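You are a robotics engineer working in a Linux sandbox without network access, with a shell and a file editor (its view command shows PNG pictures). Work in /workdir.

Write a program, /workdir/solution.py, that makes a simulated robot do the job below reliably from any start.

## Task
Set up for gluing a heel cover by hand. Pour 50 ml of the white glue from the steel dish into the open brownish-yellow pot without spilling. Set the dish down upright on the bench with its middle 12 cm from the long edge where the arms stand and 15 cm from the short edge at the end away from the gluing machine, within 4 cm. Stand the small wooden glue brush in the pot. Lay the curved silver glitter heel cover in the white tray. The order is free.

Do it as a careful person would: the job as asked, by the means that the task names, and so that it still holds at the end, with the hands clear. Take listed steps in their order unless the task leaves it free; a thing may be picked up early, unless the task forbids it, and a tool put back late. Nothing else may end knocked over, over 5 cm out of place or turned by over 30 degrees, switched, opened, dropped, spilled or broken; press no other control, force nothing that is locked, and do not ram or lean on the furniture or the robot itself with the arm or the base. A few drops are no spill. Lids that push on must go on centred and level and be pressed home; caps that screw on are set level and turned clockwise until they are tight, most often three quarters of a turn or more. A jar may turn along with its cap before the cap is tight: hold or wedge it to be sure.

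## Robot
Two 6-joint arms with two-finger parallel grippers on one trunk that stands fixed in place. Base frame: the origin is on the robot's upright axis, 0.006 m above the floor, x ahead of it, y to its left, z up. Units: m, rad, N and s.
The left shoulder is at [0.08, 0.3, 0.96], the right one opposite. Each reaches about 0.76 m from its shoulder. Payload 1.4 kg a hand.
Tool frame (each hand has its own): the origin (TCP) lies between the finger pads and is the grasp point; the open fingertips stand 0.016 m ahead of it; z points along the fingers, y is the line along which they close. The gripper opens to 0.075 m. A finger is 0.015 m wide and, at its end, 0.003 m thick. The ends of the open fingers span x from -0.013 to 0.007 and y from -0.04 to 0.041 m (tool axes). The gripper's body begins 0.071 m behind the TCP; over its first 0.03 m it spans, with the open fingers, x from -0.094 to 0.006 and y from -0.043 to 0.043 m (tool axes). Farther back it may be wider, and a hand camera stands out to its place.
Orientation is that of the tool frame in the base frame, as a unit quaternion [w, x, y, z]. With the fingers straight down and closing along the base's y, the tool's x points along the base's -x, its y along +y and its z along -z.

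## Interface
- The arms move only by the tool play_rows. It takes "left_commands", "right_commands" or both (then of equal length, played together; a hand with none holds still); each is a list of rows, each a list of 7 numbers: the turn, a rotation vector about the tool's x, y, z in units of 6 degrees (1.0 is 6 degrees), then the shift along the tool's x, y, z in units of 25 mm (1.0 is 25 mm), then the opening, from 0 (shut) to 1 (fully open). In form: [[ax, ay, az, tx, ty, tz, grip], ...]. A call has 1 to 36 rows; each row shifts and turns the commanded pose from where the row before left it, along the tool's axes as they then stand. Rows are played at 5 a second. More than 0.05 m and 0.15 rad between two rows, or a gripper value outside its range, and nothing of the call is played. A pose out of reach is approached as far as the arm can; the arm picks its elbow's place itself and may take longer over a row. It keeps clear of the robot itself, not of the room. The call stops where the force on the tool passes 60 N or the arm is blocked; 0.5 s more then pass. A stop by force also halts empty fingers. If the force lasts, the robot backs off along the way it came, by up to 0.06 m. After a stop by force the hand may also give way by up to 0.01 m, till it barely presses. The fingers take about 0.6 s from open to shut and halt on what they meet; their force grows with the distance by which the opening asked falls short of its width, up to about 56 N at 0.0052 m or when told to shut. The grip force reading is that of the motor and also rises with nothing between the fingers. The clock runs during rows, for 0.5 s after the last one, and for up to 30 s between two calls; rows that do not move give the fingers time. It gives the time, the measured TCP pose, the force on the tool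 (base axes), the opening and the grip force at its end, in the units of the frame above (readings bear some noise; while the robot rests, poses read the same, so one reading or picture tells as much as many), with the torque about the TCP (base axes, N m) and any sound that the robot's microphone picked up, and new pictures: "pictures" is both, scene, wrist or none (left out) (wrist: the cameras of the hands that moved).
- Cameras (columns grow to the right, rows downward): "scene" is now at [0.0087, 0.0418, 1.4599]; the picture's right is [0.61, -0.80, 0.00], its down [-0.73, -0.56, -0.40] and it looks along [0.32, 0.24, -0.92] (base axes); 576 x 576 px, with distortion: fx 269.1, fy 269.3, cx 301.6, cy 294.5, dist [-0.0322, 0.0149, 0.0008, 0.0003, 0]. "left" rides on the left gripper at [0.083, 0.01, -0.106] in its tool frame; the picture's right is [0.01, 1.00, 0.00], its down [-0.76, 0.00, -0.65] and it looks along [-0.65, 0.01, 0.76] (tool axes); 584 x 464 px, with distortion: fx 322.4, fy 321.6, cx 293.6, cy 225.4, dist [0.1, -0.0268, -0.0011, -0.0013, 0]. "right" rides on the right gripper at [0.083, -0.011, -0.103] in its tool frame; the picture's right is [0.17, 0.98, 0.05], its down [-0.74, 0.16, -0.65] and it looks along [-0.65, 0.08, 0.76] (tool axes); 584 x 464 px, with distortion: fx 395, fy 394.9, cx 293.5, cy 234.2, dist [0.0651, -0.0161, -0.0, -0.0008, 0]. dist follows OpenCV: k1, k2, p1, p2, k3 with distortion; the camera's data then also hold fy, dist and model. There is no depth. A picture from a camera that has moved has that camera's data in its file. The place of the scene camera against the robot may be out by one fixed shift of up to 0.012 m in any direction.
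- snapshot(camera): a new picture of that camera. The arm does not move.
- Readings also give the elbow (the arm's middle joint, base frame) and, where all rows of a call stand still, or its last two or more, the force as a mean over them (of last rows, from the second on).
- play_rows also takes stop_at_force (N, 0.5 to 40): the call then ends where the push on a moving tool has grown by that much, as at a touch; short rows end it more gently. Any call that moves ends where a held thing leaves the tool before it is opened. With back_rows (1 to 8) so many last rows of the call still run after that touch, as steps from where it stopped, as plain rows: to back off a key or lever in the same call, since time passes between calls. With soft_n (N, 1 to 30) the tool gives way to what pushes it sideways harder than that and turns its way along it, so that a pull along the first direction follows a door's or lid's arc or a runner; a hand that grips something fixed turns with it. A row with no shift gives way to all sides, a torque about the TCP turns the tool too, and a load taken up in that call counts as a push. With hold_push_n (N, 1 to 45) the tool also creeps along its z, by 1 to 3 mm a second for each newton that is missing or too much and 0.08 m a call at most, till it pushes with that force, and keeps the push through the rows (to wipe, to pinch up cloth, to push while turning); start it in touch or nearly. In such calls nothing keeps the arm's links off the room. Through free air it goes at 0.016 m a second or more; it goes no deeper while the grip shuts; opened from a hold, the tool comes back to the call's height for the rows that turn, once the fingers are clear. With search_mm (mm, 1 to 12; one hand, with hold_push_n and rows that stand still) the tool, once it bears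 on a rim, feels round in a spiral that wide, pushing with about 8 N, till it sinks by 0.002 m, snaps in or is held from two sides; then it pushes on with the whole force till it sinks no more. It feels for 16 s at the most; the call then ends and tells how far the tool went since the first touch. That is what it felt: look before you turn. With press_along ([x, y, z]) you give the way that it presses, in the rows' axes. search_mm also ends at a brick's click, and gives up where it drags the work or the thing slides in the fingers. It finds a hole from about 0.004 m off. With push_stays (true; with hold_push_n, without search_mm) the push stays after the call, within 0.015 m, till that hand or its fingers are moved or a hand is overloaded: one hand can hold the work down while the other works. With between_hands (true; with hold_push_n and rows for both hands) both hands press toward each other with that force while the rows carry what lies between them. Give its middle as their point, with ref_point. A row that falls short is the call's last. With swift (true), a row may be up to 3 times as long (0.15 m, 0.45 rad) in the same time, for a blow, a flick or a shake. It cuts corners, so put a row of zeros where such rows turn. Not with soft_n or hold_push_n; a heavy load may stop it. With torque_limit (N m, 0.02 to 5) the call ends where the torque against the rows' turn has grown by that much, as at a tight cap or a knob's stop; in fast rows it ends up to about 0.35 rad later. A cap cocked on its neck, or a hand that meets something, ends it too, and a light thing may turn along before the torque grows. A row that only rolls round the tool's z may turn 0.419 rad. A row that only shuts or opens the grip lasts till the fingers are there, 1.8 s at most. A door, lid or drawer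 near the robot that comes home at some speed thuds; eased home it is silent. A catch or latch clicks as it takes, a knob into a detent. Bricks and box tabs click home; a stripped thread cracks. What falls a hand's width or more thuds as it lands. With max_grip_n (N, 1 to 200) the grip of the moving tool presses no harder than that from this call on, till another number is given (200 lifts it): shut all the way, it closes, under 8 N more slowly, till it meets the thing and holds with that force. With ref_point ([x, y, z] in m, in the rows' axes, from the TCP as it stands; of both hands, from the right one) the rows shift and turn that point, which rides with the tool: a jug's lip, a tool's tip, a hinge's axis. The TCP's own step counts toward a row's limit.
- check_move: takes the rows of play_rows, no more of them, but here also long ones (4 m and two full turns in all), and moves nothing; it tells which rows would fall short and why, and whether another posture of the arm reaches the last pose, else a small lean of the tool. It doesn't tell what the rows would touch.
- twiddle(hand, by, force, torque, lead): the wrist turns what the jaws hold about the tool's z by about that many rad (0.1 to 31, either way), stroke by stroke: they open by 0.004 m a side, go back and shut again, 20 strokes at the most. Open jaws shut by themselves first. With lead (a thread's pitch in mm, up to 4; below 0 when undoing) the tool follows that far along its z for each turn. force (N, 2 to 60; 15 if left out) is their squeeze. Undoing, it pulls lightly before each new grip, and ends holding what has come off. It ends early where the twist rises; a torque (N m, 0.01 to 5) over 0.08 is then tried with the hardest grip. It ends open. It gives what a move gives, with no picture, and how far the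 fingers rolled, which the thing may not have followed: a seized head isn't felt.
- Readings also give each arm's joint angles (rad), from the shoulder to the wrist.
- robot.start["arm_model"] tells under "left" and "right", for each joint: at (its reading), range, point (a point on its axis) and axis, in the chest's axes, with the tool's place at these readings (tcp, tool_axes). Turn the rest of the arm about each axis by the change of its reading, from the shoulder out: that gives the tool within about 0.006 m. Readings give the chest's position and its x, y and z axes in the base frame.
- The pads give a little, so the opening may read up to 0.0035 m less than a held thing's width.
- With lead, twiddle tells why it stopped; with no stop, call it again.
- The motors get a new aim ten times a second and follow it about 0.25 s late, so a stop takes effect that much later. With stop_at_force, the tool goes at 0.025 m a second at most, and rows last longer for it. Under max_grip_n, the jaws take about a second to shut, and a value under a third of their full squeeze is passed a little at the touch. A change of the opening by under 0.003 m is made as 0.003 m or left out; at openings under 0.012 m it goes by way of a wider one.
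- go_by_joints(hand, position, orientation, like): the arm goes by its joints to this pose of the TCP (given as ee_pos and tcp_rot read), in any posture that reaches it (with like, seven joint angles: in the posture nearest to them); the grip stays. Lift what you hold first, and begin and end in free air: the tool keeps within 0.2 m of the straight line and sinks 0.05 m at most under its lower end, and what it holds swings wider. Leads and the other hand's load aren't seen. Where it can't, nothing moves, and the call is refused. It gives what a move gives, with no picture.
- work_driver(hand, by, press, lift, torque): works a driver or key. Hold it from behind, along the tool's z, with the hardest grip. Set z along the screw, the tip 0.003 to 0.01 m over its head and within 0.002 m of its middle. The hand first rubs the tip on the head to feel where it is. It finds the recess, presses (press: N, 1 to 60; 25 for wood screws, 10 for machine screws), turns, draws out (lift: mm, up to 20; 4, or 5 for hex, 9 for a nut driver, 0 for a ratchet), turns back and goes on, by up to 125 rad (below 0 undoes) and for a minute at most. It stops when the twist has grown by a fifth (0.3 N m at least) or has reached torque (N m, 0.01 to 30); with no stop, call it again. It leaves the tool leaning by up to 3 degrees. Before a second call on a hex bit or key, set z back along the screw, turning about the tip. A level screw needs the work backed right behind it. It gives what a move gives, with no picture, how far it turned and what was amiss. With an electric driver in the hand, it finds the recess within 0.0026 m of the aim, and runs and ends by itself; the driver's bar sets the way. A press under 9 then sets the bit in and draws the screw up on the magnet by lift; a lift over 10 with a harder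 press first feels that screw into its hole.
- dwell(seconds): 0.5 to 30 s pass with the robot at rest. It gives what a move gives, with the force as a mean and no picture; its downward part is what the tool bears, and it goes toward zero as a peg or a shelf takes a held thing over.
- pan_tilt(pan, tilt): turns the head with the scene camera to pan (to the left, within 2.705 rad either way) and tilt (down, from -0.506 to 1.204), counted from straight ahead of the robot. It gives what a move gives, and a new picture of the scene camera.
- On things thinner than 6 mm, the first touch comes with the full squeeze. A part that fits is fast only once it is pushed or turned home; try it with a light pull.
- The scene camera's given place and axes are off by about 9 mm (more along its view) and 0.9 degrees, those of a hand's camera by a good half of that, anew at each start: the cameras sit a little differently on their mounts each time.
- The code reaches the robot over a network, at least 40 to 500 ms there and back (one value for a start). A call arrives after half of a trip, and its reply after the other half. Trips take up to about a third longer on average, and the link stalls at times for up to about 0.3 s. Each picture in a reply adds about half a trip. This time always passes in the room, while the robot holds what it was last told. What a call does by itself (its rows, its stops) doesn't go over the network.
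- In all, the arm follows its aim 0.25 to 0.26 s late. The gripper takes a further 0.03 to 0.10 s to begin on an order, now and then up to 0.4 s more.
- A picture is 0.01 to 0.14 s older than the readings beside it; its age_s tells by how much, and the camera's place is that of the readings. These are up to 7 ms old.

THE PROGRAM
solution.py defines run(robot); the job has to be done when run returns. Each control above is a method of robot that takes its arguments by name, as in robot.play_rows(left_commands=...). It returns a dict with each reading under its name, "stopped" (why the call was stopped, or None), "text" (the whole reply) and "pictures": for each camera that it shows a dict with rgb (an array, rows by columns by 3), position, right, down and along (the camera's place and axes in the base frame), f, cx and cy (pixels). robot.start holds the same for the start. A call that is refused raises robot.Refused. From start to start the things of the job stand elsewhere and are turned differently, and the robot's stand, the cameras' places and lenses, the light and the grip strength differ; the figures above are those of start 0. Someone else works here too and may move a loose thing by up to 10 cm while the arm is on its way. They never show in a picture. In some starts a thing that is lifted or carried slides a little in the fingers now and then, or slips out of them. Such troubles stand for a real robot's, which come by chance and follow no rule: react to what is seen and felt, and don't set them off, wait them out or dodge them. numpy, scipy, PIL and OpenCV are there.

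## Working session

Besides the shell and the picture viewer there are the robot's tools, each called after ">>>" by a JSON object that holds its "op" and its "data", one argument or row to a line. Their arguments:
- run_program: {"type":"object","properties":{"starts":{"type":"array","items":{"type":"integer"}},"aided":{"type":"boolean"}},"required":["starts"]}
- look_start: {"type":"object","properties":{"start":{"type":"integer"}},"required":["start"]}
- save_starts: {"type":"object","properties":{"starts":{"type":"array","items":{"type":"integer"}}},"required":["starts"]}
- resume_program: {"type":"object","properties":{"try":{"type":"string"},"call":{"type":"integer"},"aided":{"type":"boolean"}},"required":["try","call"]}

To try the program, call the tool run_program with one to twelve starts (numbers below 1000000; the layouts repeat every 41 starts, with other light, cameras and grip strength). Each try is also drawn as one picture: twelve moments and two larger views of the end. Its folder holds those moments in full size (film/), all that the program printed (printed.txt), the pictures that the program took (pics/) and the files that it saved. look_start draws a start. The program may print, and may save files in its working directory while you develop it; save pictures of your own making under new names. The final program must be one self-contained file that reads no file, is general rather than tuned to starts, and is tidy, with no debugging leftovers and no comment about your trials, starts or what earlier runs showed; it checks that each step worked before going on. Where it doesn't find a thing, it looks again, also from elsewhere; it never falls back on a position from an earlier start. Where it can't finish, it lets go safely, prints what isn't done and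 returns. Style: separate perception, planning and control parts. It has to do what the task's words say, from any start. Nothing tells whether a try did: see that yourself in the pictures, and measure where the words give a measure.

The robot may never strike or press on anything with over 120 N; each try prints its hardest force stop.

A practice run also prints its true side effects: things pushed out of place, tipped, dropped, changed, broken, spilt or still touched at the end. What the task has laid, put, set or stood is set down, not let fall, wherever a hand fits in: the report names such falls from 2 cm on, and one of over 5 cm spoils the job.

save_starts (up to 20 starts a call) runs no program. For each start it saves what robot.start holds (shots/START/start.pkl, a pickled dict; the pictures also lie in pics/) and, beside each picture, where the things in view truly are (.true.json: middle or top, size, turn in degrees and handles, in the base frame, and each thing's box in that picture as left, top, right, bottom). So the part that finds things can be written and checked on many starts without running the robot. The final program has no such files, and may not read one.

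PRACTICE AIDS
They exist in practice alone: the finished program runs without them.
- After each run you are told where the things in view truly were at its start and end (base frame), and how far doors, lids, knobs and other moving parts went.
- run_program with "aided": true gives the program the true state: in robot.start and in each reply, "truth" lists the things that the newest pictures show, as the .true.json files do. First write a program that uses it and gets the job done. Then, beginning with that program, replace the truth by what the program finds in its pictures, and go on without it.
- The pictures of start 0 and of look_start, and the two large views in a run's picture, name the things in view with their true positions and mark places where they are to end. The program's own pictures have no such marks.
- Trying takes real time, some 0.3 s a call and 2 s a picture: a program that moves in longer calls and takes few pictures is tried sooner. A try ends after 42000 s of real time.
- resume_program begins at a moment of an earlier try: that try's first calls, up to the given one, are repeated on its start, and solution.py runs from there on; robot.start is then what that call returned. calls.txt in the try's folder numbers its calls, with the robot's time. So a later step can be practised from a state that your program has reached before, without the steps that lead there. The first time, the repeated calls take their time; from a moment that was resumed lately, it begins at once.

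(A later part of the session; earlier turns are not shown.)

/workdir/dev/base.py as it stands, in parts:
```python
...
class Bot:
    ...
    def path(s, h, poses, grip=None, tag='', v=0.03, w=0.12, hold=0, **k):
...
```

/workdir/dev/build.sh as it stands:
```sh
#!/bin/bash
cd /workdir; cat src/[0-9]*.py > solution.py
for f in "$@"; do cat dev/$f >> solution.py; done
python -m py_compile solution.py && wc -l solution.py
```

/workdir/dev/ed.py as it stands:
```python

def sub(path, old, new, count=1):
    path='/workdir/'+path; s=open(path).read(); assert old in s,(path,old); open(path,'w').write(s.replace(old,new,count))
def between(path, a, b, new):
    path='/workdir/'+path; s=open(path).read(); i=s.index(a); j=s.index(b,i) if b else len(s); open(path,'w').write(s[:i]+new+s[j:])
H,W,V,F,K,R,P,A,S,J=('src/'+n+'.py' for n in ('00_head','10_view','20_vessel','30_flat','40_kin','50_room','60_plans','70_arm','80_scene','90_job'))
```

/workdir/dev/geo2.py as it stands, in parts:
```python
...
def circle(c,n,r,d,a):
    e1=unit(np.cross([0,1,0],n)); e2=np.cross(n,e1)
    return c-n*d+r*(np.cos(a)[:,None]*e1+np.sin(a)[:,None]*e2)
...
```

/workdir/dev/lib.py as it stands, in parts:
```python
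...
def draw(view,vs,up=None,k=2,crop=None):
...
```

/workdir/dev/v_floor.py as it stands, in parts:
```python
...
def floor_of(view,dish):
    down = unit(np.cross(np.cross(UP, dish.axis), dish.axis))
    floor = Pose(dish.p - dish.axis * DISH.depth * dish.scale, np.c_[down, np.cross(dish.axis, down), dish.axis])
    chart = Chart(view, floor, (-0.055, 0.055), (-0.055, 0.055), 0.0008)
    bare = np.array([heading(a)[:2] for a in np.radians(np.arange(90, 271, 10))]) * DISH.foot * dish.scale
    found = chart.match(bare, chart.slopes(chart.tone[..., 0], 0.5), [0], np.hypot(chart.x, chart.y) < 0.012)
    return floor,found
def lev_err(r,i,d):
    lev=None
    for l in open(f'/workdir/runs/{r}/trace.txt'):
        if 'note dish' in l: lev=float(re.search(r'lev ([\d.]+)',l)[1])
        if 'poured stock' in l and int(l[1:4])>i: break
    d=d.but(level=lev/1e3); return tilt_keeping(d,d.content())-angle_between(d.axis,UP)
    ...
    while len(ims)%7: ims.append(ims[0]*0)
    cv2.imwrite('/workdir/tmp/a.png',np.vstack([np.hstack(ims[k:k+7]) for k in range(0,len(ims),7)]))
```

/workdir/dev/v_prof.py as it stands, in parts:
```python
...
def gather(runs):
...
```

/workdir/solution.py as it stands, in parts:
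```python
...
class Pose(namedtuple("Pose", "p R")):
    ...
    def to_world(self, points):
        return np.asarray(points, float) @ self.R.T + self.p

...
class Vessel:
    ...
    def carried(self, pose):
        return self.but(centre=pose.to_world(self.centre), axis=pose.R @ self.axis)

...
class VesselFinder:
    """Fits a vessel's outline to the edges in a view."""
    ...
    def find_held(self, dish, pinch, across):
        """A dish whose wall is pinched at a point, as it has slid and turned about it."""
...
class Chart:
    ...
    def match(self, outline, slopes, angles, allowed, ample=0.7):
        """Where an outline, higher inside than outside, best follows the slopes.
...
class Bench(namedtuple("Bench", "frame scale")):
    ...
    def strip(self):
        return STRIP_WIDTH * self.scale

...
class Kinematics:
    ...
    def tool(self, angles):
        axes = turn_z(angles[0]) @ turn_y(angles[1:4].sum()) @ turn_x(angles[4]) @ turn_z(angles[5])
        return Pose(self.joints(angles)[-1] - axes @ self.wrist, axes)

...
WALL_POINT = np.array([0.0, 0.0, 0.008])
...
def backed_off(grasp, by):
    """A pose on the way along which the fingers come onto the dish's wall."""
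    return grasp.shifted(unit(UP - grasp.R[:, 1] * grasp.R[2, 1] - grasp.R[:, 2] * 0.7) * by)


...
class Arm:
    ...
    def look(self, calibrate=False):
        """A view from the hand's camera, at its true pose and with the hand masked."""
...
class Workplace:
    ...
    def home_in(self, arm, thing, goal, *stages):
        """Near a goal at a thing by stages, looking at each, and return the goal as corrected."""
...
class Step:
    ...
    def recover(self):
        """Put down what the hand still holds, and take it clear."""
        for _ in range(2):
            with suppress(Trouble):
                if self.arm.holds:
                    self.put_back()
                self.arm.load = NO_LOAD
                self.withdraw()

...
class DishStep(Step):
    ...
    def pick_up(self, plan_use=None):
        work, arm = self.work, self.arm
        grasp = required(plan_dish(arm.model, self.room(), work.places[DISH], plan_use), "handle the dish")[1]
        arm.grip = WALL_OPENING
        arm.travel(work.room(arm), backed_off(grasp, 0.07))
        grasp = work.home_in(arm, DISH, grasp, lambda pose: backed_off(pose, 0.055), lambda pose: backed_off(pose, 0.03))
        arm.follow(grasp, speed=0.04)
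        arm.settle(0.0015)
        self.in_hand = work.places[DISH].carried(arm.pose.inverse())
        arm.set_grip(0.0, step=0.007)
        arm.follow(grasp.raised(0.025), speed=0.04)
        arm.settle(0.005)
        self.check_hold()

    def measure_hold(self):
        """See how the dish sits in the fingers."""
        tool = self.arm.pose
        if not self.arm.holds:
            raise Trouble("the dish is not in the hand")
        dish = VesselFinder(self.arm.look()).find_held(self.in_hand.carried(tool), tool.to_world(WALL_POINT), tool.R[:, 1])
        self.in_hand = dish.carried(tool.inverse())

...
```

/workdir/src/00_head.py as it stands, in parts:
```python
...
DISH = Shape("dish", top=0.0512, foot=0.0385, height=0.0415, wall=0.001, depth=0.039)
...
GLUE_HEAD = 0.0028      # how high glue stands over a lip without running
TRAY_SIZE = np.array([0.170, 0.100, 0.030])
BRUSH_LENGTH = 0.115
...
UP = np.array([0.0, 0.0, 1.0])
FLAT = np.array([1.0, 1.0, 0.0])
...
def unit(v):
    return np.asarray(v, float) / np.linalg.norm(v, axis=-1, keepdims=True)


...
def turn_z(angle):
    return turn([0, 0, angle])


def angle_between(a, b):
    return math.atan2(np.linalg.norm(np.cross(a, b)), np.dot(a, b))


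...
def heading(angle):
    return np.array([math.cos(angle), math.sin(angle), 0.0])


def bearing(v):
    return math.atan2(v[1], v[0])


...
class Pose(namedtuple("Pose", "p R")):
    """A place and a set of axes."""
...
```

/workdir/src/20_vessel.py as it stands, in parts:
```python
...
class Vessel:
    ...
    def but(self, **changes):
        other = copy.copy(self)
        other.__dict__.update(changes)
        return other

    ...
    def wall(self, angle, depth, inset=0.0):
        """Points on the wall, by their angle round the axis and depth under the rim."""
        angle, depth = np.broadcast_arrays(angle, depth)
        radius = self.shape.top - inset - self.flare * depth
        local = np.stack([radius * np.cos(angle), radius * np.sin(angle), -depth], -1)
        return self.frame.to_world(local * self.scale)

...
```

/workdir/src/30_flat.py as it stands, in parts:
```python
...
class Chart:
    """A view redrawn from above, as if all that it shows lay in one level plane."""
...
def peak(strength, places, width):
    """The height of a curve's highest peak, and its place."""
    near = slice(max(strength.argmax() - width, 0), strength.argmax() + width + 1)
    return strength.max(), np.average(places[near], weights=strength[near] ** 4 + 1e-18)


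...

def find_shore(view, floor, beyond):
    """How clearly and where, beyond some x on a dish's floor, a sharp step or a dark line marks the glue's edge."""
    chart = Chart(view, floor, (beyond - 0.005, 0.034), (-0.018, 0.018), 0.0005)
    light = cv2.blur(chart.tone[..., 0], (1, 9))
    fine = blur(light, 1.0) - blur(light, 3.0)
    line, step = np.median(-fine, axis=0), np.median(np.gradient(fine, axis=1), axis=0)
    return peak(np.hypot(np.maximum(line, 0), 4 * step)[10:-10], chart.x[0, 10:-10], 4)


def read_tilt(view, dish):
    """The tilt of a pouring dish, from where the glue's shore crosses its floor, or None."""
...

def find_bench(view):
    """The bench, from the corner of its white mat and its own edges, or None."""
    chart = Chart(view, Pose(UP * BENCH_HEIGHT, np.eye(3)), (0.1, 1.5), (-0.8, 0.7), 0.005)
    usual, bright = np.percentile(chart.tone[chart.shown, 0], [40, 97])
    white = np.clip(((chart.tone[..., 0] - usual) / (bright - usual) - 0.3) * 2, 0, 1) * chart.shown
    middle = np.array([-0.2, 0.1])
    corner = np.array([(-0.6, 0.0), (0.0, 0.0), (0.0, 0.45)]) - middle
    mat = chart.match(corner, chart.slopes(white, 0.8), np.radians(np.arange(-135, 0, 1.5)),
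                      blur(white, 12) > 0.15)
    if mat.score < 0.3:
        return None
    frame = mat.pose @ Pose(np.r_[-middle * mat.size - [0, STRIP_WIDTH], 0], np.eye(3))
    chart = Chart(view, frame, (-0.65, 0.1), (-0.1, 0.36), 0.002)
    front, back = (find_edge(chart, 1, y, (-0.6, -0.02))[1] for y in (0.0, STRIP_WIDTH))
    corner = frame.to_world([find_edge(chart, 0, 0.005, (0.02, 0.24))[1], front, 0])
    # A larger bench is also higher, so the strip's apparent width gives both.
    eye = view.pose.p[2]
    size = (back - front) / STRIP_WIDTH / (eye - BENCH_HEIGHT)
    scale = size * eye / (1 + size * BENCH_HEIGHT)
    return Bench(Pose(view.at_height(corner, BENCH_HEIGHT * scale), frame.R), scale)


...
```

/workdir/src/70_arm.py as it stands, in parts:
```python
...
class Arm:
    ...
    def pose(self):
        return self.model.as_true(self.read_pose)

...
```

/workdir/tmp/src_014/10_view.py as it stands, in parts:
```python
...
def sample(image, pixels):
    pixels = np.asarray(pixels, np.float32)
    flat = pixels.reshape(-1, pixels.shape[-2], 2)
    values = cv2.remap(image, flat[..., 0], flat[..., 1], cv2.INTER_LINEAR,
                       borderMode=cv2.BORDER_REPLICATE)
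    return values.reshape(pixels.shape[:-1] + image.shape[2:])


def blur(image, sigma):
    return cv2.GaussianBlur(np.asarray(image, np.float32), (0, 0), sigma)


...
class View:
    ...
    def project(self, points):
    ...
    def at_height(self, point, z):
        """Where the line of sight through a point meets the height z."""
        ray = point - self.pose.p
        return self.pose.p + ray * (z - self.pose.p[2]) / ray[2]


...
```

```bash
cd /workdir/dev && cat > v_floor2.py <<'EOF'
from v_floor import *
rows=[]
for r in sys.argv[1:]:
    a=[];b=[]
    for _,i,v,d,f in gather([r])[-5:]:
        floor,found=floor_of(v,f.but(axis=d.axis)); t=read_tilt(v,f.but(axis=d.axis))
        c=.0005; ch=Chart(v,Pose(found.pose.p,floor.R),(-.055,.055),(-.055,.055),c)
        im=sample(v.rgb,v.project(ch.points))[:220,:220,::-1].copy()
        for q in np.radians(np.arange(0,360,10)): cv2.circle(im,tuple(((heading(q)[:2]*DISH.foot*d.scale*found.size+.055)/c).astype(int)),1,(0,0,255),-1)
        if t:
            at=(DISH.top-DISH.wall-.7*GLUE_HEAD-DISH.depth/np.tan(t))*d.scale*found.size
            x=int((at+.055)/c); cv2.line(im,(x,0),(x,35),(0,255,0)); cv2.line(im,(x,185),(x,220),(0,255,0))
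        cv2.putText(im,f'{r[1:3]}_{r[9:]}:{i} {found.size:.2f} {np.degrees(angle_between(f.axis,UP)):.0f}',(2,12),0,.4,(0,0,255),1); a.append(im)
        b.append(draw(v,[f],crop=220))
    rows+=[np.hstack(b),np.hstack(a)]
cv2.imwrite('/workdir/tmp/a.png',np.vstack(rows))
EOF
export OMP_NUM_THREADS=1; python v_floor2.py 025_start42 025_start72
```

```text
(no output)
```

View /workdir/tmp/a.png

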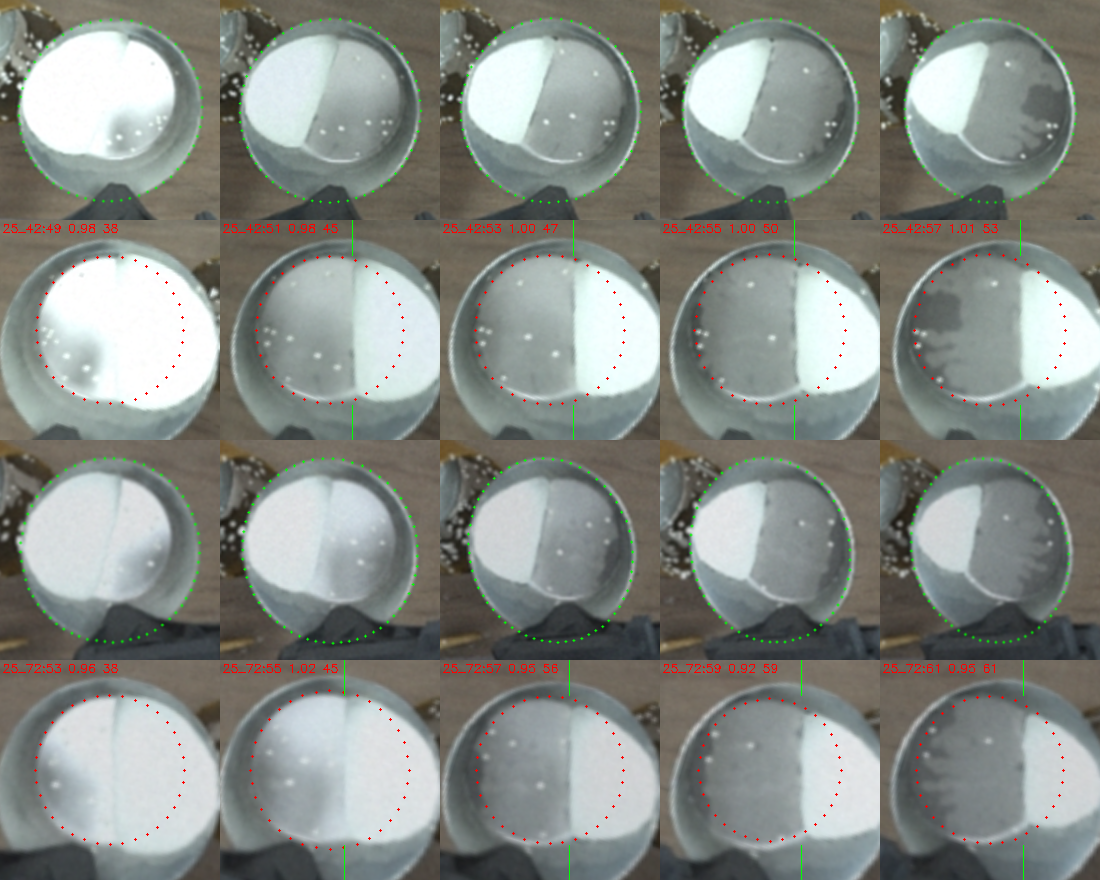

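```bash
cd /workdir/dev && cat > t_lip.py <<'EOF'
from v_floor import *
def shore(view,frame,xs):
    chart = Chart(view, frame, (xs[0]-.005,xs[1]+.005), (-0.018, 0.018), 0.0005)
    light = cv2.blur(chart.tone[..., 0], (1, 9))
    fine = blur(light, 1.0) - blur(light, 3.0)
    line, step = np.median(-fine, axis=0), np.median(np.gradient(fine, axis=1), axis=0)
    return peak(np.hypot(np.maximum(line, 0), 4 * step)[10:-10], chart.x[0, 10:-10], 4)
H=float(os.environ.get('H',.7))*GLUE_HEAD
def width(t,s): return (DISH.depth+H*math.cos(t))/math.sin(t)*s
def lip_tilt(view,seen,axis):
    tilt=angle_between(axis,UP)
    rim=seen.wall(np.linspace(0,2*np.pi,120),0.0,DISH.wall); z=rim[:,2].min()+H
    low=rim[np.argsort(rim[:,2])[:30]]
    res=[]
    for skew in np.arange(-4,5)*.05:
        R=turn_z(bearing(-axis)+skew)
        flat=np.array([view.at_height(p+UP*H,z) for p in low]); lip=flat[(flat@R[:,0]).argmin()]
        res.append((*shore(view,Pose(lip,R),(width(tilt+.26,seen.scale),width(tilt-.07,seen.scale))),skew))
    clear,at,skew=max(res)
    if clear<.009: return None
    return brentq(lambda t: width(t,seen.scale)-at,.1,1.5)
if __name__=='__main__':
  E=[]
  for r in sys.argv[1:]:
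    out=[];o2=[];o3=[]
    for _,i,v,d,f in gather([r])[-5:]:
        m=angle_between(d.axis,UP); t=lip_tilt(v,f,d.axis); t2=read_tilt(v,f.but(axis=d.axis))
        out.append(np.degrees(t-m) if t else np.nan); o2.append(np.degrees(t2-m) if t2 else np.nan); o3.append(np.degrees(angle_between(f.axis,UP)-m))
    if not out: continue
    le=np.degrees(lev_err(r,i,d)); E.append((out[-1]-le,o2[-1]-le,-le))
    fm=lambda a:' '.join(f'{x:4.1f}' for x in a)
    print(f'{r[1:3]}_{r[9:]:3} {np.degrees(m):.0f} lip',fm(out),'| floor',fm(o2),f'| lev {le:4.1f} az {np.degrees(angle_between(d.axis*FLAT,(v.pose.p-d.p)*FLAT)):.0f}')
  E=np.array(E); E=np.c_[E,E[:,:2].mean(1),E[:,:2].max(1)]; print(np.nanmean(E,0),np.nanstd(E,0))
EOF
export OMP_NUM_THREADS=1; python t_lip.py $(ls ../runs | grep -E '^0(19|2[02345])')
```

```text
19_16  43 lip 12.0 10.4 10.4 11.3 12.1 | floor  8.6  7.5  7.3  7.3  7.4 | lev  8.5 az 18
19_29  42 lip  9.4  8.9  8.4  7.9  8.8 | floor  6.1  5.1  4.8  3.9  4.6 | lev  5.0 az 37
19_44  44 lip  5.0  4.2  nan  4.4  5.0 | floor  1.9  2.0  2.0  1.8  1.8 | lev  1.7 az 20
19_7   46 lip  nan  8.0  9.1  nan 12.9 | floor  8.4  6.8  6.6  nan  7.1 | lev  8.0 az 12
20_21  41 lip  nan  2.9  4.3  4.1  3.4 | floor  1.0  0.7  1.0  0.8  1.9 | lev  1.1 az 14
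20_22  45 lip  1.7  0.5  1.6  1.6  1.8 | floor -1.2 -1.4 -1.6 -1.9 -1.2 | lev -0.1 az 26
20_23  52 lip  1.2  nan  0.5  nan  4.5 | floor -1.1  nan -1.9 -1.8 -0.8 | lev  0.6 az 16
20_28  51 lip  0.2  2.5  1.9  2.3  2.8 | floor -1.2 -0.4 -2.3 -3.2 -2.8 | lev -1.3 az 2
20_30  49 lip  nan  3.8  4.2  6.4  2.4 | floor -1.3  0.3 -1.2  0.2  0.1 | lev  0.9 az 28
20_36  47 lip  nan  nan  3.0  3.6  4.9 | floor  0.0  0.3 -0.1 -0.0  0.2 | lev  0.2 az 16
20_37  52 lip  3.9  nan  3.2  3.3  4.2 | floor  0.7  0.9 -1.0 -1.1 -1.9 | lev -0.4 az 27
20_5   50 lip  2.8  1.8  2.2  3.4  4.6 | floor  0.6  0.7  1.0 -0.1  0.9 | lev  0.0 az 10
22_1   46 lip  nan  nan  nan  nan  nan | floor  nan  nan  nan  nan  nan | lev  1.5 az 26
22_14  51 lip  2.2  3.4  2.9  4.5  3.1 | floor -0.2  0.3 -0.8 -1.4 -0.8 | lev  0.3 az 22
22_26  47 lip  2.5  2.5  3.5  3.4  4.8 | floor  0.6  0.4  1.1  1.6 -1.3 | lev  2.5 az 21
22_32  46 lip  0.5  1.9  nan  nan  2.2 | floor -1.4 -0.1 -2.0 -1.5 -2.4 | lev -1.7 az 28
22_35  48 lip  nan  nan  nan  1.7  nan | floor  0.1  nan  nan  0.4 -1.6 | lev  1.6 az 23
22_64  46 lip  2.7  2.0  2.4  2.9  4.4 | floor  0.7  0.6  0.1  0.8  1.5 | lev  0.1 az 15
22_69  43 lip  2.4  2.8  3.3  2.9  3.3 | floor -0.2  0.4  0.1  2.4  3.0 | lev  1.8 az 38
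22_78  49 lip -0.5  0.3  0.6  1.4  2.7 | floor -1.9 -1.4 -1.3 -1.4 -1.7 | lev -1.8 az 15
23_11  45 lip  1.6  1.2  1.7  2.3  3.6 | floor -0.6 -0.3 -0.5  1.3  0.9 | lev -0.4 az 26
23_13  51 lip -1.1  nan  2.6  2.2  0.6 | floor -0.2  nan -1.5 -1.8 -2.0 | lev  0.3 az 26
23_15  44 lip -1.3 -1.9  nan  nan  nan | floor  7.7  7.8  nan  nan  4.0 | lev  3.6 az 21
23_17  54 lip  3.2  2.6  4.7  6.2  7.5 | floor  1.5  0.6  0.4 -2.3  3.7 | lev  4.2 az 10
23_18  52 lip  nan  nan -2.4  1.8  3.9 | floor  1.3  nan  0.2 -1.0 -2.0 | lev -0.2 az 27
23_2   43 lip  0.1  nan  5.0  5.1  4.4 | floor  1.8  1.7  2.3  1.5  0.6 | lev  1.8 az 19
23_4   50 lip 14.0 13.5  2.3  4.1  3.2 | floor  6.9  6.5 -1.5 -1.1 -1.9 | lev -0.3 az 23
23_8   43 lip  nan  nan  4.6  nan  5.0 | floor  0.7  nan  1.7  1.5  2.0 | lev  0.4 az 26
23_9   47 lip  2.3  2.1  3.7  3.3  4.9 | floor  0.3  0.2  0.1 -0.0  0.3 | lev  1.1 az 21
24_2   43 lip  3.0  nan  nan  nan  nan | floor  1.5  2.1  nan  2.5  2.6 | lev  1.9 az 20
24_20  44 lip  1.3  2.3  nan  2.1  nan | floor -1.0 -1.9  nan -1.0  nan | lev -0.1 az 27
24_24  49 lip  1.6  1.9  2.5  2.1  2.8 | floor -0.3 -0.4 -0.8 -2.2 -2.1 | lev  1.0 az 22
24_27  48 lip  1.8  3.7  1.6  5.4  5.1 | floor  0.4  1.0 -0.2  0.6  0.6 | lev  0.9 az 15
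24_31  43 lip  3.4  nan  nan  6.3  4.4 | floor  1.6  nan  nan  0.4  0.5 | lev  1.2 az 23
24_33  44 lip  1.9  2.9  nan  4.3  5.0 | floor  0.1  0.6  nan  0.1 -0.2 | lev  0.5 az 29
24_34  48 lip  3.4  4.2  4.1  4.0  3.8 | floor  1.0  1.2  1.8  1.7  2.8 | lev  2.2 az 56
24_38  43 lip  3.0 14.5 14.2  5.3  5.0 | floor -0.1  7.8  7.2  0.1  0.0 | lev  2.6 az 25
24_39  44 lip  nan  3.5  nan  5.3  4.8 | floor  1.6  1.6  2.2  1.3  1.3 | lev  2.4 az 15
25_42  50 lip  nan  6.8  7.7  6.4  8.5 | floor  nan  4.6  2.9  0.6 -0.2 | lev  4.7 az 27
25_45  43 lip  2.2  2.1  2.2  2.1  3.3 | floor  0.4  0.2 -0.4 -1.0 -0.7 | lev  1.2 az 32
25_49  41 lip  2.5  3.9  3.4  4.2  5.0 | floor  0.6  1.1  1.5  1.3  1.9 | lev  0.6 az 26
25_52  39 lip  2.0  2.8  2.6  nan  4.7 | floor  1.2  1.4  1.3  2.2  2.0 | lev  0.9 az 11
25_55  45 lip  2.9  2.3  3.3  4.0  4.6 | floor  1.0  0.6  0.4  0.4  1.1 | lev  0.8 az 22
25_58  48 lip  nan  nan  nan  nan  3.7 | floor  0.6  0.4  0.5  0.3 -1.7 | lev  0.6 az 23
25_61  45 lip  0.5  1.0  0.3  1.2  1.7 | floor -1.6 -1.5 -2.0 -1.5 -1.3 | lev -1.9 az 27
25_65  46 lip  1.4  1.8  nan  2.5  1.7 | floor -0.1  0.5  nan  0.2 -0.3 | lev -0.2 az 11
25_72  53 lip  nan  6.0  6.4  4.8  9.3 | floor  nan  0.5 -1.7 -0.0 -1.4 | lev  4.9 az 24
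25_79  46 lip  nan  4.7  4.8  6.9  nan | floor  3.1  2.6  2.0  3.1  3.4 | lev  3.0 az 10
[ 3.3318 -0.7945 -1.3728  1.2509  3.3318] [1.1005 1.6451 2.1439 1.0552 1.1005]
```

```bash
cd /workdir/dev && cat > t_lip2.py <<'EOF'
from t_lip import *
import t_lip
runs=[r for r in sys.argv[1:] if r not in('023_start15','023_start4','024_start38')]
G={r:gather([r])[-5:] for r in runs}
for h in (.7,.35,0):
    t_lip.H=h*GLUE_HEAD; E=[]
    for r,g in G.items():
        if len(g)<5: continue
        le=np.degrees(lev_err(r,g[-1][1],g[-1][3]))
        E.append([np.degrees((lip_tilt(v,f,d.axis) or np.nan)-angle_between(d.axis,UP))-le for _,i,v,d,f in g])
    E=np.array(E); print(h,np.nanmedian(E,0).round(1),np.nanstd(E,0).round(1),np.isnan(E).sum(0),len(E), np.nanstd(np.nanmean(E[:,2:4],1)))
EOF
export OMP_NUM_THREADS=1; python t_lip2.py $(ls ../runs | grep -E '^0(19|2[02345])') 2>/dev/null
```

```text
0.7 [1.5 1.9 2.2 2.8 3.7] [1.4 1.2 1.2 1.2 1.1] [13 12 11  8  5] 45 1.1733632096556699
0.35 [0.2 0.4 0.4 0.9 1.5] [1.3 1.2 1.3 1.2 1.1] [13 13 10  8  5] 45 1.2414877936861728
0 [-1.  -1.1 -1.2 -0.9 -0.8] [1.2 1.4 1.2 1.2 1.1] [13 13 11  7  5] 45 1.2421794871908114
```

```bash
cd /workdir/dev && cat > /tmp/e.py <<'EOF'
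import sys; sys.path.insert(0,'/workdir/dev')
from ed import *
between(F,'def find_shore','def find_bench','''def find_shore(view, frame, span):
    """How clearly and where, along a frame's x axis, a sharp step or a dark line marks the glue's edge."""
    chart = Chart(view, frame, np.add(span, [-0.007, 0.007]), (-0.02, 0.02), 0.0007)
    light = cv2.blur(chart.tone[..., 0], (1, 7))
    fine = blur(light, 1.0) - blur(light, 3.0)
    line, step = np.median(-fine, axis=0), np.median(np.gradient(fine, axis=1), axis=0)
    return peak(np.hypot(np.maximum(line, 0), 4 * step)[10:-10], chart.x[0, 10:-10], 4)


def read_tilt(view, dish, expected_axis):
    """The tilt of a pouring dish, from how far the glue's surface reaches from the lip to the floor, or None."""
    lip = dish.p + unit(np.cross(np.cross(UP, dish.axis), dish.axis)) * (DISH.top - DISH.wall) * dish.scale
    depth = DISH.depth * dish.scale
    tilts = angle_between(expected_axis, UP) + np.radians([15, -4])     # it can sag in the fingers, but hardly rise
    span = depth / np.sin(np.maximum(tilts, radians(25))) + GLUE_CREEP
    clear, width = max(find_shore(view, Pose(lip, turn_z(bearing(-expected_axis) + skew)), span)
                       for skew in np.arange(-4, 5) * 0.05)
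    return math.asin(min(depth / (width - GLUE_CREEP), 1)) if clear > 0.009 else None


''')
sub(H,'''TRAY_SIZE =''','''GLUE_CREEP = 0.001      # how far it climbs a slope that it wets
TRAY_SIZE =''')
EOF
python /tmp/e.py; cat > t_tilt.py <<'EOF'
from v_floor import *
fs=lib.find_shore; C=[]
def spy(*a): C.append(fs(*a)); return C[-1]
lib.find_shore=spy
E=[]
for r in sys.argv[1:]:
    out=[];cl=[]
    for _,i,v,d,f in gather([r])[-5:]:
        C.clear(); m=angle_between(d.axis,UP); t=read_tilt(v,f,d.axis); out.append(np.degrees(t-m) if t else np.nan); cl.append(max(C)[0]*1000)
    if len(out)<5: continue
    le=np.degrees(lev_err(r,i,d))
    if r not in('023_start15','023_start4','024_start38'): E.append(np.array(out)-le)
    print(f'{r[1:3]}_{r[9:]:3} {np.degrees(m):.0f}',' '.join(f'{x:4.1f}({c:3.0f})' for x,c in zip(out,cl)),f'| lev {le:4.1f}')
E=np.array(E); print(np.nanmedian(E,0).round(1),np.nanstd(E,0).round(1),np.isnan(E).sum(0),len(E))
EOF
export OMP_NUM_THREADS=1; python t_tilt.py $(ls ../runs | grep -E '^0(19|2[02345])') 2>/dev/null
```

```text
19_16  43  8.7( 15)  6.9( 32)  6.4( 26)  7.6( 27)  8.3( 17) | lev  8.5
19_29  42  7.2( 21)  6.5( 23)  5.9( 26)  5.6( 33)  6.3( 51) | lev  5.0
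19_44  44  2.3( 20)  1.2( 25)  1.7( 12)  1.0( 22)  1.3( 32) | lev  1.7
19_7   46  nan(  9)  4.0( 29)  4.8( 17)  nan(  7)  7.9( 18) | lev  8.0
20_21  41  0.4( 15) -0.1( 30)  1.0( 47)  0.3( 52) -0.1( 51) | lev  1.1
20_22  45 -0.1(190) -1.7(149) -0.6(152) -1.0( 61) -1.1(143) | lev -0.1
20_23  52 -1.1( 29)  nan(  6) -2.5( 21) -2.5( 14)  0.9( 18) | lev  0.6
20_28  51 -1.4( 20) -0.0( 52) -0.9( 77) -0.6( 60) -0.0( 38) | lev -1.3
20_30  49 -1.3( 11)  1.3( 32)  1.5( 60)  3.3( 80) -1.2( 43) | lev  0.9
20_36  47 -1.3(  9) -0.0( 13) -0.0( 46)  0.5( 38)  1.6( 25) | lev  0.2
20_37  52  2.0( 27) -0.8( 23)  0.3( 20)  0.8( 34)  1.0( 49) | lev -0.4
20_5   50  0.5( 72) -0.6( 35) -0.7( 26)  0.3( 40)  1.7( 40) | lev  0.0
22_1   46 -1.4( 11)  nan(  1)  nan(  1)  nan(  1)  nan(  3) | lev  1.5
22_14  51 -0.2( 71) -2.3( 38) -0.4( 90)  1.6( 62)  0.0( 68) | lev  0.3
22_26  47  0.5( 19)  0.1( 30)  1.1( 22)  0.9( 30)  2.0( 45) | lev  2.5
22_32  46 -1.3( 50)  0.3( 22) -0.9( 19)  0.1( 14)  1.5( 16) | lev -1.7
22_35  48  0.2( 15)  nan(  6)  nan(  8) -1.0( 16)  0.6( 13) | lev  1.6
22_64  46  0.7( 22) -0.0( 45) -0.1( 39)  0.3( 40)  1.8( 37) | lev  0.1
22_69  43  0.5( 76) -1.4(111)  1.4( 60)  0.9(109)  1.0(172) | lev  1.8
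22_78  49 -2.4( 26) -2.0( 73) -1.6( 61) -1.4(116) -0.5(124) | lev -1.8
23_11  45 -0.3( 48) -0.6( 21) -0.4( 46) -0.2( 54)  0.8( 19) | lev -0.4
23_13  51 -2.9( 42)  nan(  7) -0.0( 46) -0.4(125) -1.6(132) | lev  0.3
23_15  44 12.5( 62) 11.4( 63)  nan(  7)  4.3( 13)  5.0( 12) | lev  3.6
23_17  54  0.9( 43)  0.3( 32)  1.8( 42)  2.7( 71)  3.7( 39) | lev  4.2
23_18  52 -3.7( 16)  0.4(  9) -3.3( 40) -0.8( 61)  0.9(108) | lev -0.2
23_2   43 -1.1( 23)  1.6( 14)  2.7( 20)  0.6( 28)  2.4( 40) | lev  1.8
23_4   50 11.7( 46) 11.0( 60) -0.6( 29)  1.0( 36)  0.5( 91) | lev -0.3
23_8   43  1.3( 18)  0.1(  9)  2.2( 19)  1.9( 15)  2.3( 21) | lev  0.4
23_9   47 -0.1( 49)  0.0( 37)  1.3( 22)  0.4( 39)  2.0( 55) | lev  1.1
24_2   43  1.1( 32)  1.6( 16)  2.2( 10)  nan(  9)  3.2( 13) | lev  1.9
24_20  44 -0.6( 63)  0.3( 17)  0.2( 11) -0.1( 36)  1.6( 10) | lev -0.1
24_24  49 -0.2( 71) -0.3( 53) -0.0( 51) -0.5( 32)  0.3( 57) | lev  1.0
24_27  48 -0.1( 46)  1.4( 23) -0.7( 49)  2.4( 31)  2.1( 24) | lev  0.9
24_31  43  0.9( 40)  nan(  2)  nan(  4)  3.4( 27)  2.2( 40) | lev  1.2
24_33  44 -0.1(100)  0.7( 30)  nan(  2)  1.7( 39)  2.7( 17) | lev  0.5
24_34  48  1.6(124)  2.1( 79)  2.0(131)  1.7(126)  1.5( 86) | lev  2.2
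24_38  43  0.5( 22) 14.2( 77) 12.6( 50)  2.7( 85)  3.4( 77) | lev  2.6
24_39  44  1.5( 12)  1.6( 17)  2.8( 14)  2.5( 26)  1.6( 47) | lev  2.4
25_42  50  nan(  4)  3.4( 53)  5.0(107)  3.9(112)  5.5( 71) | lev  4.7
25_45  43  0.4( 54) -0.1( 53) -0.2( 52) -0.3( 25)  0.6( 35) | lev  1.2
25_49  41  0.5( 45)  1.7( 37)  1.9( 30)  1.8( 63)  3.2( 34) | lev  0.6
25_52  39  0.1( 42)  0.5( 34)  0.1( 22)  1.7( 16)  0.7( 16) | lev  0.9
25_55  45  0.8( 34)  0.1( 23)  0.9( 61)  1.4( 35)  1.6( 31) | lev  0.8
25_58  48  0.1( 16) -0.0( 11) -1.0( 15) -0.5( 11)  1.0( 19) | lev  0.6
25_61  45 -1.0( 57) -1.0( 34) -1.9( 83) -1.3( 22) -0.8( 44) | lev -1.9
25_65  46 -0.7( 48) -0.8( 40) -0.7(  9) -0.1( 25) -0.6( 33) | lev -0.2
25_72  53  1.2( 10)  2.6( 18)  3.9( 60)  2.4( 50)  6.8( 75) | lev  4.9
25_79  46  3.3( 14)  2.2( 39)  2.1( 40)  3.1( 27)  3.7( 15) | lev  3.0
[-0.6 -0.4 -0.2  0.1  0.7] [1.4 1.3 1.2 1.3 1.2] [2 5 4 3 1] 45
```

```bash
cd /workdir/dev && cat >> t_tilt.py <<'EOF'
if os.environ.get('SIM'):
  for g in (.4,.5,.6,.7):
    for b in (0,.3):
        R=[]
        for row,le in zip(E,LE):
            e=0.
            for x in row[:4]+le:
                if x==x: e+=g*(x+b-e)
            R.append(e-le)
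        print(g,b,np.mean(R).round(2),np.std(R).round(2),np.sort(R)[[0,1,2,-3,-2,-1]].round(1))
EOF
sed -i 's/^E=\[\]/E=[];LE=[]/; s/E.append(np.array(out)-le)/E.append(np.array(out)-le); LE.append(le)/' t_tilt.py; export OMP_NUM_THREADS=1; SIM=1 python t_tilt.py $(ls ../runs | grep -E '^0(19|2[02345])') 2>/dev/null | tail -8
cat > /tmp/e.py <<'EOF'
import sys; sys.path.insert(0,'/workdir/dev')
from ed import *
between(J,'''        tilt = angle_between(dish.axis, UP)
        read =''','''        return True


class PlaceDish''','''        tilt = self.tipped and read_tilt(view, seen, dish.axis)
        if tilt and tilt > radians(30):     # before that, the glue covers the whole floor
            self.tilt_error += 0.6 * (tilt - angle_between(dish.axis, UP) - self.tilt_error)
''')
EOF
python /tmp/e.py; cat ../src/40_kin.py ../src/50_room.py
```

```text
0.4 0 -0.59 1.2 [-5.1 -2.5 -2.5  0.9  1.   1.4]
0.4 0.3 -0.34 1.21 [-5.  -2.3 -2.2  1.1  1.3  1.7]
0.5 0 -0.49 1.18 [-4.6 -2.6 -2.3  1.2  1.2  1.4]
0.5 0.3 -0.22 1.19 [-4.4 -2.3 -2.   1.5  1.5  1.7]
0.6 0 -0.41 1.19 [-4.2 -2.8 -2.3  1.3  1.5  1.5]
0.6 0.3 -0.13 1.2 [-3.9 -2.5 -2.1  1.6  1.8  1.8]
0.7 0 -0.35 1.22 [-3.8 -2.9 -2.5  1.4  1.5  1.8]
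0.7 0.3 -0.06 1.22 [-3.5 -2.6 -2.3  1.7  1.8  2.1]
# =============================================================================
# Planning
# =============================================================================
class Kinematics:
    """Closed-form kinematics of one arm.

    Its angles are: swing, shoulder, elbow, wrist pitch, wrist yaw and roll.
    """

    def __init__(self, model, chest):
        used = [0, 1, 3, 4, 5, 6]
        point = np.array(model["point"])[used] + chest
        axis = np.array(model["axis"])[used]
        tool = Pose(np.array(model["tcp"]) + chest, np.array(model["tool_axes"]).T)
        wrist = point[4] + axis[4] * ((point[5] - point[4]) @ axis[4])
        self.base = np.r_[point[0, :2], point[1, 2]]
        self.lengths = [apart(point[0], point[1]), np.linalg.norm(point[2] - point[1]),
                        np.linalg.norm(point[3] - point[2]), np.linalg.norm(wrist - point[3])]
        self.wrist = tool.to_local(wrist)
        now = self.angles(tool)
        link = turn_z(now[0]) @ turn_y(now[1:4].sum())
        own_axes = [UP, link[:, 1], link[:, 1], link[:, 1], link[:, 0], tool.R[:, 2]]
        sign = np.sign((axis * own_axes).sum(1))
        room = np.array(model["range"])[used] - np.array(model["at"])[used, None]
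        self.low, self.high = np.sort(now[:, None] + sign[:, None] * room, axis=1).T
        self.low[2] = 0.2       # the elbow stays bent

    def angles(self, tool):
        offset, upper, fore, link = self.lengths
        x, y, z = tool.p + tool.R @ self.wrist - self.base
        swing = math.atan2(y, x)
        axes = turn_z(-swing) @ tool.R
        pitch = math.atan2(axes[0, 2], axes[2, 2]) % (2 * math.pi)
        out, rise = math.hypot(x, y) - offset - link * math.sin(pitch), z - link * math.cos(pitch)
        cosine = (out * out + rise * rise - upper ** 2 - fore ** 2) / (2 * upper * fore)
        if abs(cosine) > 1:
            return None
        elbow = math.acos(cosine)
        shoulder = math.atan2(out, rise) - math.atan2(fore * math.sin(elbow), upper + fore * cosine)
        return np.array([swing, shoulder, elbow, pitch - shoulder - elbow,
                         -math.asin(min(1.0, max(-1.0, axes[1, 2]))), math.atan2(axes[1, 0], axes[1, 1])])

    def joints(self, angles):
        """Where the shoulder, the elbow and the two wrist joints are."""
        slopes = np.r_[math.pi / 2, np.cumsum(angles[1:4])]
        out, rise = np.cumsum(self.lengths * np.sin(slopes)), np.cumsum(self.lengths * np.cos(slopes))
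        return self.base + out[:, None] * heading(angles[0]) + rise[:, None] * UP

    def tool(self, angles):
        axes = turn_z(angles[0]) @ turn_y(angles[1:4].sum()) @ turn_x(angles[4]) @ turn_z(angles[5])
        return Pose(self.joints(angles)[-1] - axes @ self.wrist, axes)

    def slack(self, tool):
        """How far (rad) the joint nearest its end is from it; below 0 if out of reach.

        A nearly straight elbow counts by the reach that it has left, a decimetre for a radian.
        """
        angles = self.angles(tool)
        if angles is None:
            return -1.0
        stretch = sum(self.lengths[1:3]) * (math.cos(self.low[2] / 2) - math.cos(angles[2] / 2)) / 0.1
        return min((angles - self.low).min(), (self.high - angles).min(), stretch)


class ArmModel:
    """An arm's reach and bulk, and what has been learnt about the errors of its readings."""

    # Sections of a finger: z, x from, x to, thickness.
    FINGER = np.array([(0.016, -0.001, 0.007, 0.003), (-0.010, -0.016, 0.003, 0.012),
                       (-0.040, -0.042, -0.004, 0.028), (-0.071, -0.075, -0.011, 0.044)])
    # Balls (tool axes) that the robot itself keeps off its trunk.
    GUARDED = np.array([(0.082, 0.0, -0.121, 0.026), (-0.044, 0.0, -0.168, 0.034)] + [
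        (x, side * y, z, 0.023) for side in (-1, 1)
        for x, y, z in ((-0.078, 0.044, -0.06), (-0.007, 0.044, -0.053), (-0.005, 0.028, -0.008))])

    def __init__(self, kinematics, camera):
        self.kinematics = kinematics
        self.mount = camera.pose            # the hand camera in the tool's frame, as given
        top = camera.rays([camera.lens[0, 2], 12])[0]
        self.sight_limit = math.atan2(-top[0], top[2])      # the picture's top, from the tool's z
        self.camera_shift = np.zeros(3)     # the error of that place
        self.droop = np.zeros(3)            # read against true orientation, in the arm's plane
        self.offset = np.zeros(3)           # true against read position
        self.berth = 0.0                    # kept from the trunk, beyond what the robot keeps

    def error(self, tool):
        swing = bearing(tool.to_world(self.kinematics.wrist) - self.kinematics.base)
        return turn(turn_z(swing) @ self.droop)

    def as_read(self, tool):
        return Pose(tool.p - self.offset, self.error(tool.shifted(-self.offset)) @ tool.R)

    def as_true(self, tool):
        return Pose(tool.p + self.offset, self.error(tool).T @ tool.R)

    def learn_upright(self, tool, seen_up):
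        """Correct the droop from how a plumb line appears with the tool at this pose."""
        swing = bearing(tool.to_world(self.kinematics.wrist) - self.kinematics.base)
        self.droop = self.droop + turn_z(-swing) @ turn_vector(turn_onto(UP, seen_up))

    def camera(self, tool):
        return tool @ self.mount.shifted(self.camera_shift)

    def slack(self, tool):
        """The joints' slack, or the way left to the trunk (a decimetre for a radian) if that is less."""
        read = self.as_read(tool)
        gap = (box_distance(read.to_world(self.GUARDED[:, :3]), TRUNK) - self.GUARDED[:, 3]).min()
        return min(self.kinematics.slack(read), (gap - self.berth) / 0.1)

    def outward(self, point):
        return bearing(point - self.kinematics.base)

    def hand_hulls(self, opening, margin=0.002):
        """Convex parts that cover the fingers and the gripper's body (tool axes)."""
        hulls = [np.array(list(itertools.product((-0.094, 0.012), (-0.09, 0.09), (-0.064, -0.10))))]
        for side in (-1, 1):
            for pair in zip(self.FINGER, self.FINGER[1:]):
                hulls.append(np.array([(x, side * (opening / 2 + y), z + margin) for z, a, b, thick in pair
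                                       for x in (a - margin, b + margin) for y in (-margin, thick + margin)]))
        return hulls

    def hand_balls(self, opening):
        """Balls (x, y, z, radius in tool axes) that cover the hand but for the fingers' ends."""
        balls = [(-0.044, 0, -0.125, 0.036), (*(self.mount.p - self.mount.R[:, 2] * 0.01), 0.026),
                 (0.035, 0, -0.105, 0.018)]
        for side in (-1, 1):
            balls += [(-0.014, side * (opening / 2 + 0.008), -0.026, 0.014),
                      (-0.032, side * (opening / 2 + 0.018), -0.055, 0.023)]
            balls += [(x, side * 0.028, -0.087, 0.021) for x in (-0.078, -0.044, -0.010)]
        return np.array(balls)

    def balls(self, tool, opening):
        """Balls that cover the hand and the arm (base frame)."""
        hand = self.hand_balls(opening)
        hand[:, :3] = tool.to_world(hand[:, :3])
        angles = self.kinematics.angles(self.as_read(tool))
        if angles is None:
            return hand
        shoulder, elbow, pitch, wrist = self.kinematics.joints(angles)
        arm = np.vstack([np.linspace(shoulder, elbow, 6)[3:], np.linspace(elbow, pitch, 6)[1:], [wrist]])
        return np.vstack([hand, np.c_[arm, np.full(len(arm), 0.048)]])


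# ---- the room and free moves ------------------------------------------------
# Boxes in the bench's frame at scale 1: the top, then what stands on the mat, the machine, the shelves.
BENCH_BOXES = np.array([[(-1.5, 0.0, -0.8), (0.0, 1.0, 0.0)], [(-1.5, 0.23, 0.0), (0.0, 1.0, 0.025)],
                        [(-0.2, 0.27, 0.0), (0.0, 1.0, 0.045)], [(-1.5, 0.27, 0.0), (-0.55, 1.0, 0.09)],
                        [(-1.5, 0.45, 0.0), (0.0, 1.0, 0.13)], [(-0.3, 0.45, 0.0), (0.0, 1.0, 0.25)],
                        [(-1.5, 0.45, 0.0), (-1.15, 1.0, 0.40)], [(0.2, 0.0, -0.8), (0.8, 1.0, 0.8)]])
ARM_BERTH = 0.052       # the robot lets its arms come no closer
NO_LOAD = np.zeros((0, 4))


def as_balls(points, radius):
    return np.c_[points, np.broadcast_to(radius, len(points))]


def carried_balls(pose, balls):
    return np.c_[pose.to_world(balls[:, :3]), balls[:, 3]]


def ball_distance(points, balls):
    return (np.linalg.norm(points[:, None] - balls[:, :3], axis=2) - balls[:, 3]).min(1)


def share_in_sight(eye, points, balls):
    """The share of the points that no ball hides from the eye."""
    rays, centres = unit(points - eye), balls[:, :3] - eye
    along = np.clip(rays @ centres.T, 0, np.linalg.norm(points - eye, axis=1)[:, None])
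    return (np.linalg.norm(rays[:, None] * along[..., None] - centres, axis=2) > balls[:, 3]).all(1).mean()


def box_corners(box):
    return np.array(list(itertools.product(*np.transpose(box))))


def vessel_distance(points, vessel):
    """Distance to a vessel, taken as solid."""
    x, y, z = vessel.frame.to_local(points).T
    radius = vessel.radius + vessel.flare * np.clip(z, -vessel.height, 0)
    beyond = np.c_[np.hypot(x, y) - radius, np.maximum(z, -vessel.height - z)]
    return np.linalg.norm(np.maximum(beyond, 0), axis=1) + np.minimum(beyond.max(1), 0)


class Room:
    """What an arm has to keep clear of: the bench, the things on it and the other arm."""

    def __init__(self, bench, places, other_arm):
        self.bench, self.tray, self.other_arm = bench, places.get(TRAY), other_arm
        self.balls = other_arm + [0, 0, 0, ARM_BERTH]
        self.vessels = [place for place in places.values() if isinstance(place, Vessel)]
        if BRUSH in places:
            line = np.linspace(-0.45, 0.45, 7)[:, None] * [BRUSH_LENGTH, 0, 0]
            self.balls = np.vstack([self.balls, as_balls(places[BRUSH].to_world(line), 0.007)])

    def clearance(self, balls):
        points = balls[:, :3]
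        gaps = [box_distance(points, TRUNK), ball_distance(points, self.balls)]
        gaps += [vessel_distance(points, vessel) for vessel in self.vessels]
        if self.bench is None:
            gaps.append(points[:, 2] - BENCH_HEIGHT - 0.16)
        else:
            local = self.bench.frame.to_local(points)[:, None]
            gaps.append(box_distance(local, BENCH_BOXES.swapaxes(0, 1) * self.bench.scale).min(1))
        if self.tray is not None:
            local = self.tray.to_local(points)
            aside = box_distance(local[:, :2], np.outer([-0.5, 0.5], TRAY_SIZE[:2] * self.bench.scale))
            gaps.append(np.hypot(aside, np.maximum(local[:, 2], 0)))
        return (np.min(gaps, axis=0) - balls[:, 3]).min()


def straight(start, end):
    """Closely spaced poses on the straight way between two."""
    distance, angle = start.gap(end)
    count = int(max(distance / 0.02, angle / 0.12)) + 1
    return [start.toward(end, share) for share in np.linspace(0, 1, count + 1)]


def tip_balls(opening):
    return np.array([(0.0, side * (opening / 2 + 0.003), 0.006, 0.010) for side in (-1, 1)])


def free_gap(model, room, tool, opening, load=NO_LOAD):
    """The clearance of the whole arm, with its fingertips and a load (balls in tool axes)."""
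    ends = carried_balls(tool, np.vstack([tip_balls(opening), load]))
    return room.clearance(np.vstack([model.balls(tool, opening), ends]))


def plan_route(model, room, start, goal, opening, load):
    """A way through free air by the joints, arched over whatever is in between."""
    first, last = (model.kinematics.angles(model.as_read(pose)) for pose in (start, goal))
    if first is None or last is None:
        raise Trouble("a pose is out of reach")
    shares = np.linspace(0, 1, int(abs(last - first).max() / 0.08) + 6)
    ends = [min(free_gap(model, room, pose, opening, load) - 0.003, 0.03) for pose in (start, goal)]
    if ends[1] < -0.012:
        raise Trouble("something is in the arm's way")
    wanted = np.interp(shares, [0, 0.3, 0.7, 1], [ends[0], 0.03, 0.03, ends[1]])
    if start.gap(goal)[0] < 0.05:
        wanted = np.minimum(wanted, min(ends))
    routes = []
    for arch in np.arange(0, 0.65, 0.08):
        angles = first + shares[:, None] * (last - first)
        angles[:, 1] -= arch * abs(np.sin(np.pi * shares)) ** 0.6
        poses = [model.as_true(model.kinematics.tool(a)) for a in angles]
        spare = min(free_gap(model, room, pose, opening, load) - least for pose, least in zip(poses, wanted))
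        if spare >= 0:
            return poses[1:-1] + [goal]
        routes.append((spare, poses[1:-1] + [goal]))
    spare, poses = max(routes, key=lambda route: route[0])
    if spare < -0.02:
        raise Trouble("no clear way for the arm")
    return poses


def hand_axes(outward, pitch=0.0, roll=0.0):
    """Fingers down with the camera toward the shoulder, then leant outward and rolled."""
    return turn_z(outward) @ turn_y(-pitch) @ FINGERS_DOWN @ turn_z(roll)


def plan_rest(model):
    """Where an arm waits, high and out of the head camera's way."""
    swing, out = (0.4, 0.29) if model.kinematics.base[1] > 0 else (-0.95, 0.30)
    return Pose(model.kinematics.base + heading(swing) * out + UP * 0.06, hand_axes(swing, 0.15))


def plan_look(model, room, target, radius, distance, slope=radians(25), veer=0.0):
    """A pose whose camera shows a thing past the fingers.

    If it can, it looks from so far, so much off plumb, and veering so much from the arm's own direction.
    """
    outward, shares = model.outward(target) + veer, np.linspace(0.1, 0.7, 7)
    body = target + box_corners([(-0.4, -0.4, -0.9), (0.4, 0.4, 0)]) * radius
    turns = np.arange(-7, 9) * math.pi / 8
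    options = np.array(list(itertools.product((0, 0.15, 0.3, 0.6, -0.15, -0.3), np.arange(-1, 6) * 0.08, turns, turns)))
    costs = abs(options) @ [3, 4, 0.4, 0.15] + (options[:, 0] < 0)
    for farther, flatter, aside, roll in options[np.argsort(costs, kind="stable")]:
        length = distance * (1 + farther)
        slant = max(radians(22), model.sight_limit + math.asin(radius / length))
        sight = hand_axes(outward + aside, slope + flatter, roll)
        eye, axes = target - sight[:, 2] * length, sight @ turn_y(slant)
        tool = Pose(eye - axes @ model.mount.p, axes)
        if model.slack(tool) > 0.12 and free_gap(model, room, tool, FULL_OPENING) > 0.03 \
                and (box_distance(eye + np.outer(shares, target - eye), TRUNK) > shares * radius).all() \
                and share_in_sight(eye, body, room.other_arm) > 0.7:
            return tool
    raise Trouble("no pose to look from")
```

```bash
cd /workdir/dev && sed -i 's/^GLUE_CREEP = 0.001      #/GLUE_CREEP = 0.0013     #/' ../src/00_head.py && ./build.sh && cd .. && python - <<'EOF'
import ast,re,collections
src=open('solution.py').read(); t=ast.parse(src)
words=collections.Counter(re.findall(r'[A-Za-z_]\w*',re.sub(r'(?s)""".*?"""|#[^\n]*','',src)))
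for n in ast.walk(t):
    if isinstance(n,(ast.FunctionDef,ast.ClassDef)) and words[n.name]<2: print('unused',n.name)
    if isinstance(n,ast.Name) and isinstance(n.ctx,ast.Store) and words[n.id]<2: print('unused var',n.id)
    if isinstance(n,ast.Attribute) and isinstance(n.ctx,ast.Store) and words[n.attr]<2: print('unused attr',n.attr)
    if isinstance(n,(ast.Import,ast.ImportFrom)):
        for a in n.names:
            if words[a.asname or a.name]<2: print('unused import',a.name)
    if isinstance(n,ast.FunctionDef):
        used={x.id for x in ast.walk(n) if isinstance(x,ast.Name) and isinstance(x.ctx,ast.Load)}
        for a in [a.arg for a in n.args.args]+[x.id for x in ast.walk(n) if isinstance(x,ast.Name) and isinstance(x.ctx,ast.Store)]:
            if a not in used and a not in('self','_'): print('unused local',n.name,a)
L=src.split('\n')
for i,l in enumerate(L):
    if len(l)>120: print(i+1,len(l),l.strip()[:100])
    if l.rstrip()!=l: print('trailing',i+1)
    if re.match(r'(def|class|# ---|# ====)',l) and i>2 and not(L[i-1].startswith('#')) and not (L[i-1]==''==L[i-2]): print('blank',i+1,l)
    if i>2 and l==''==L[i-1]==L[i-2]: print('3 blanks',i+1)
EOF
python -m pyflakes solution.py 2>&1 | head; python -m pycodestyle --max-line-length=120 solution.py 2>&1 | head
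```

```text
2328 solution.py
unused straight
unused __matmul__
2052 121 grasp = work.home_in(arm, DISH, grasp, lambda pose: backed_off(pose, 0.055), lambda pose: backed_off
2066 123 dish = VesselFinder(self.arm.look()).find_held(self.in_hand.carried(tool), tool.to_world(WALL_POINT)
python3.13: No module named pyflakes
python3.13: No module named pycodestyle
```

```bash
cd /workdir/dev && cat > /tmp/e.py <<'EOF'
import sys; sys.path.insert(0,'/workdir/dev')
from ed import *
between(R,'def straight','def tip_balls','')
sub(J,'''        grasp = work.home_in(arm, DISH, grasp, lambda pose: backed_off(pose, 0.055), lambda pose: backed_off(pose, 0.03))
''','''        grasp = work.home_in(arm, DISH, grasp,
                             lambda pose: backed_off(pose, 0.055), lambda pose: backed_off(pose, 0.03))
''')
sub(J,'''        dish = VesselFinder(self.arm.look()).find_held(self.in_hand.carried(tool), tool.to_world(WALL_POINT), tool.R[:, 1])
''','''        finder = VesselFinder(self.arm.look())
        dish = finder.find_held(self.in_hand.carried(tool), tool.to_world(WALL_POINT), tool.R[:, 1])
''')
sub(J,'''        for _ in range(2):
            with suppress(Trouble):
''','''        for _ in range(2):
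            with suppress(Exception):
''')
EOF
python /tmp/e.py; ./build.sh; cp ../solution.py ../tmp/final_v1.py
```

```text
2323 solution.py
```

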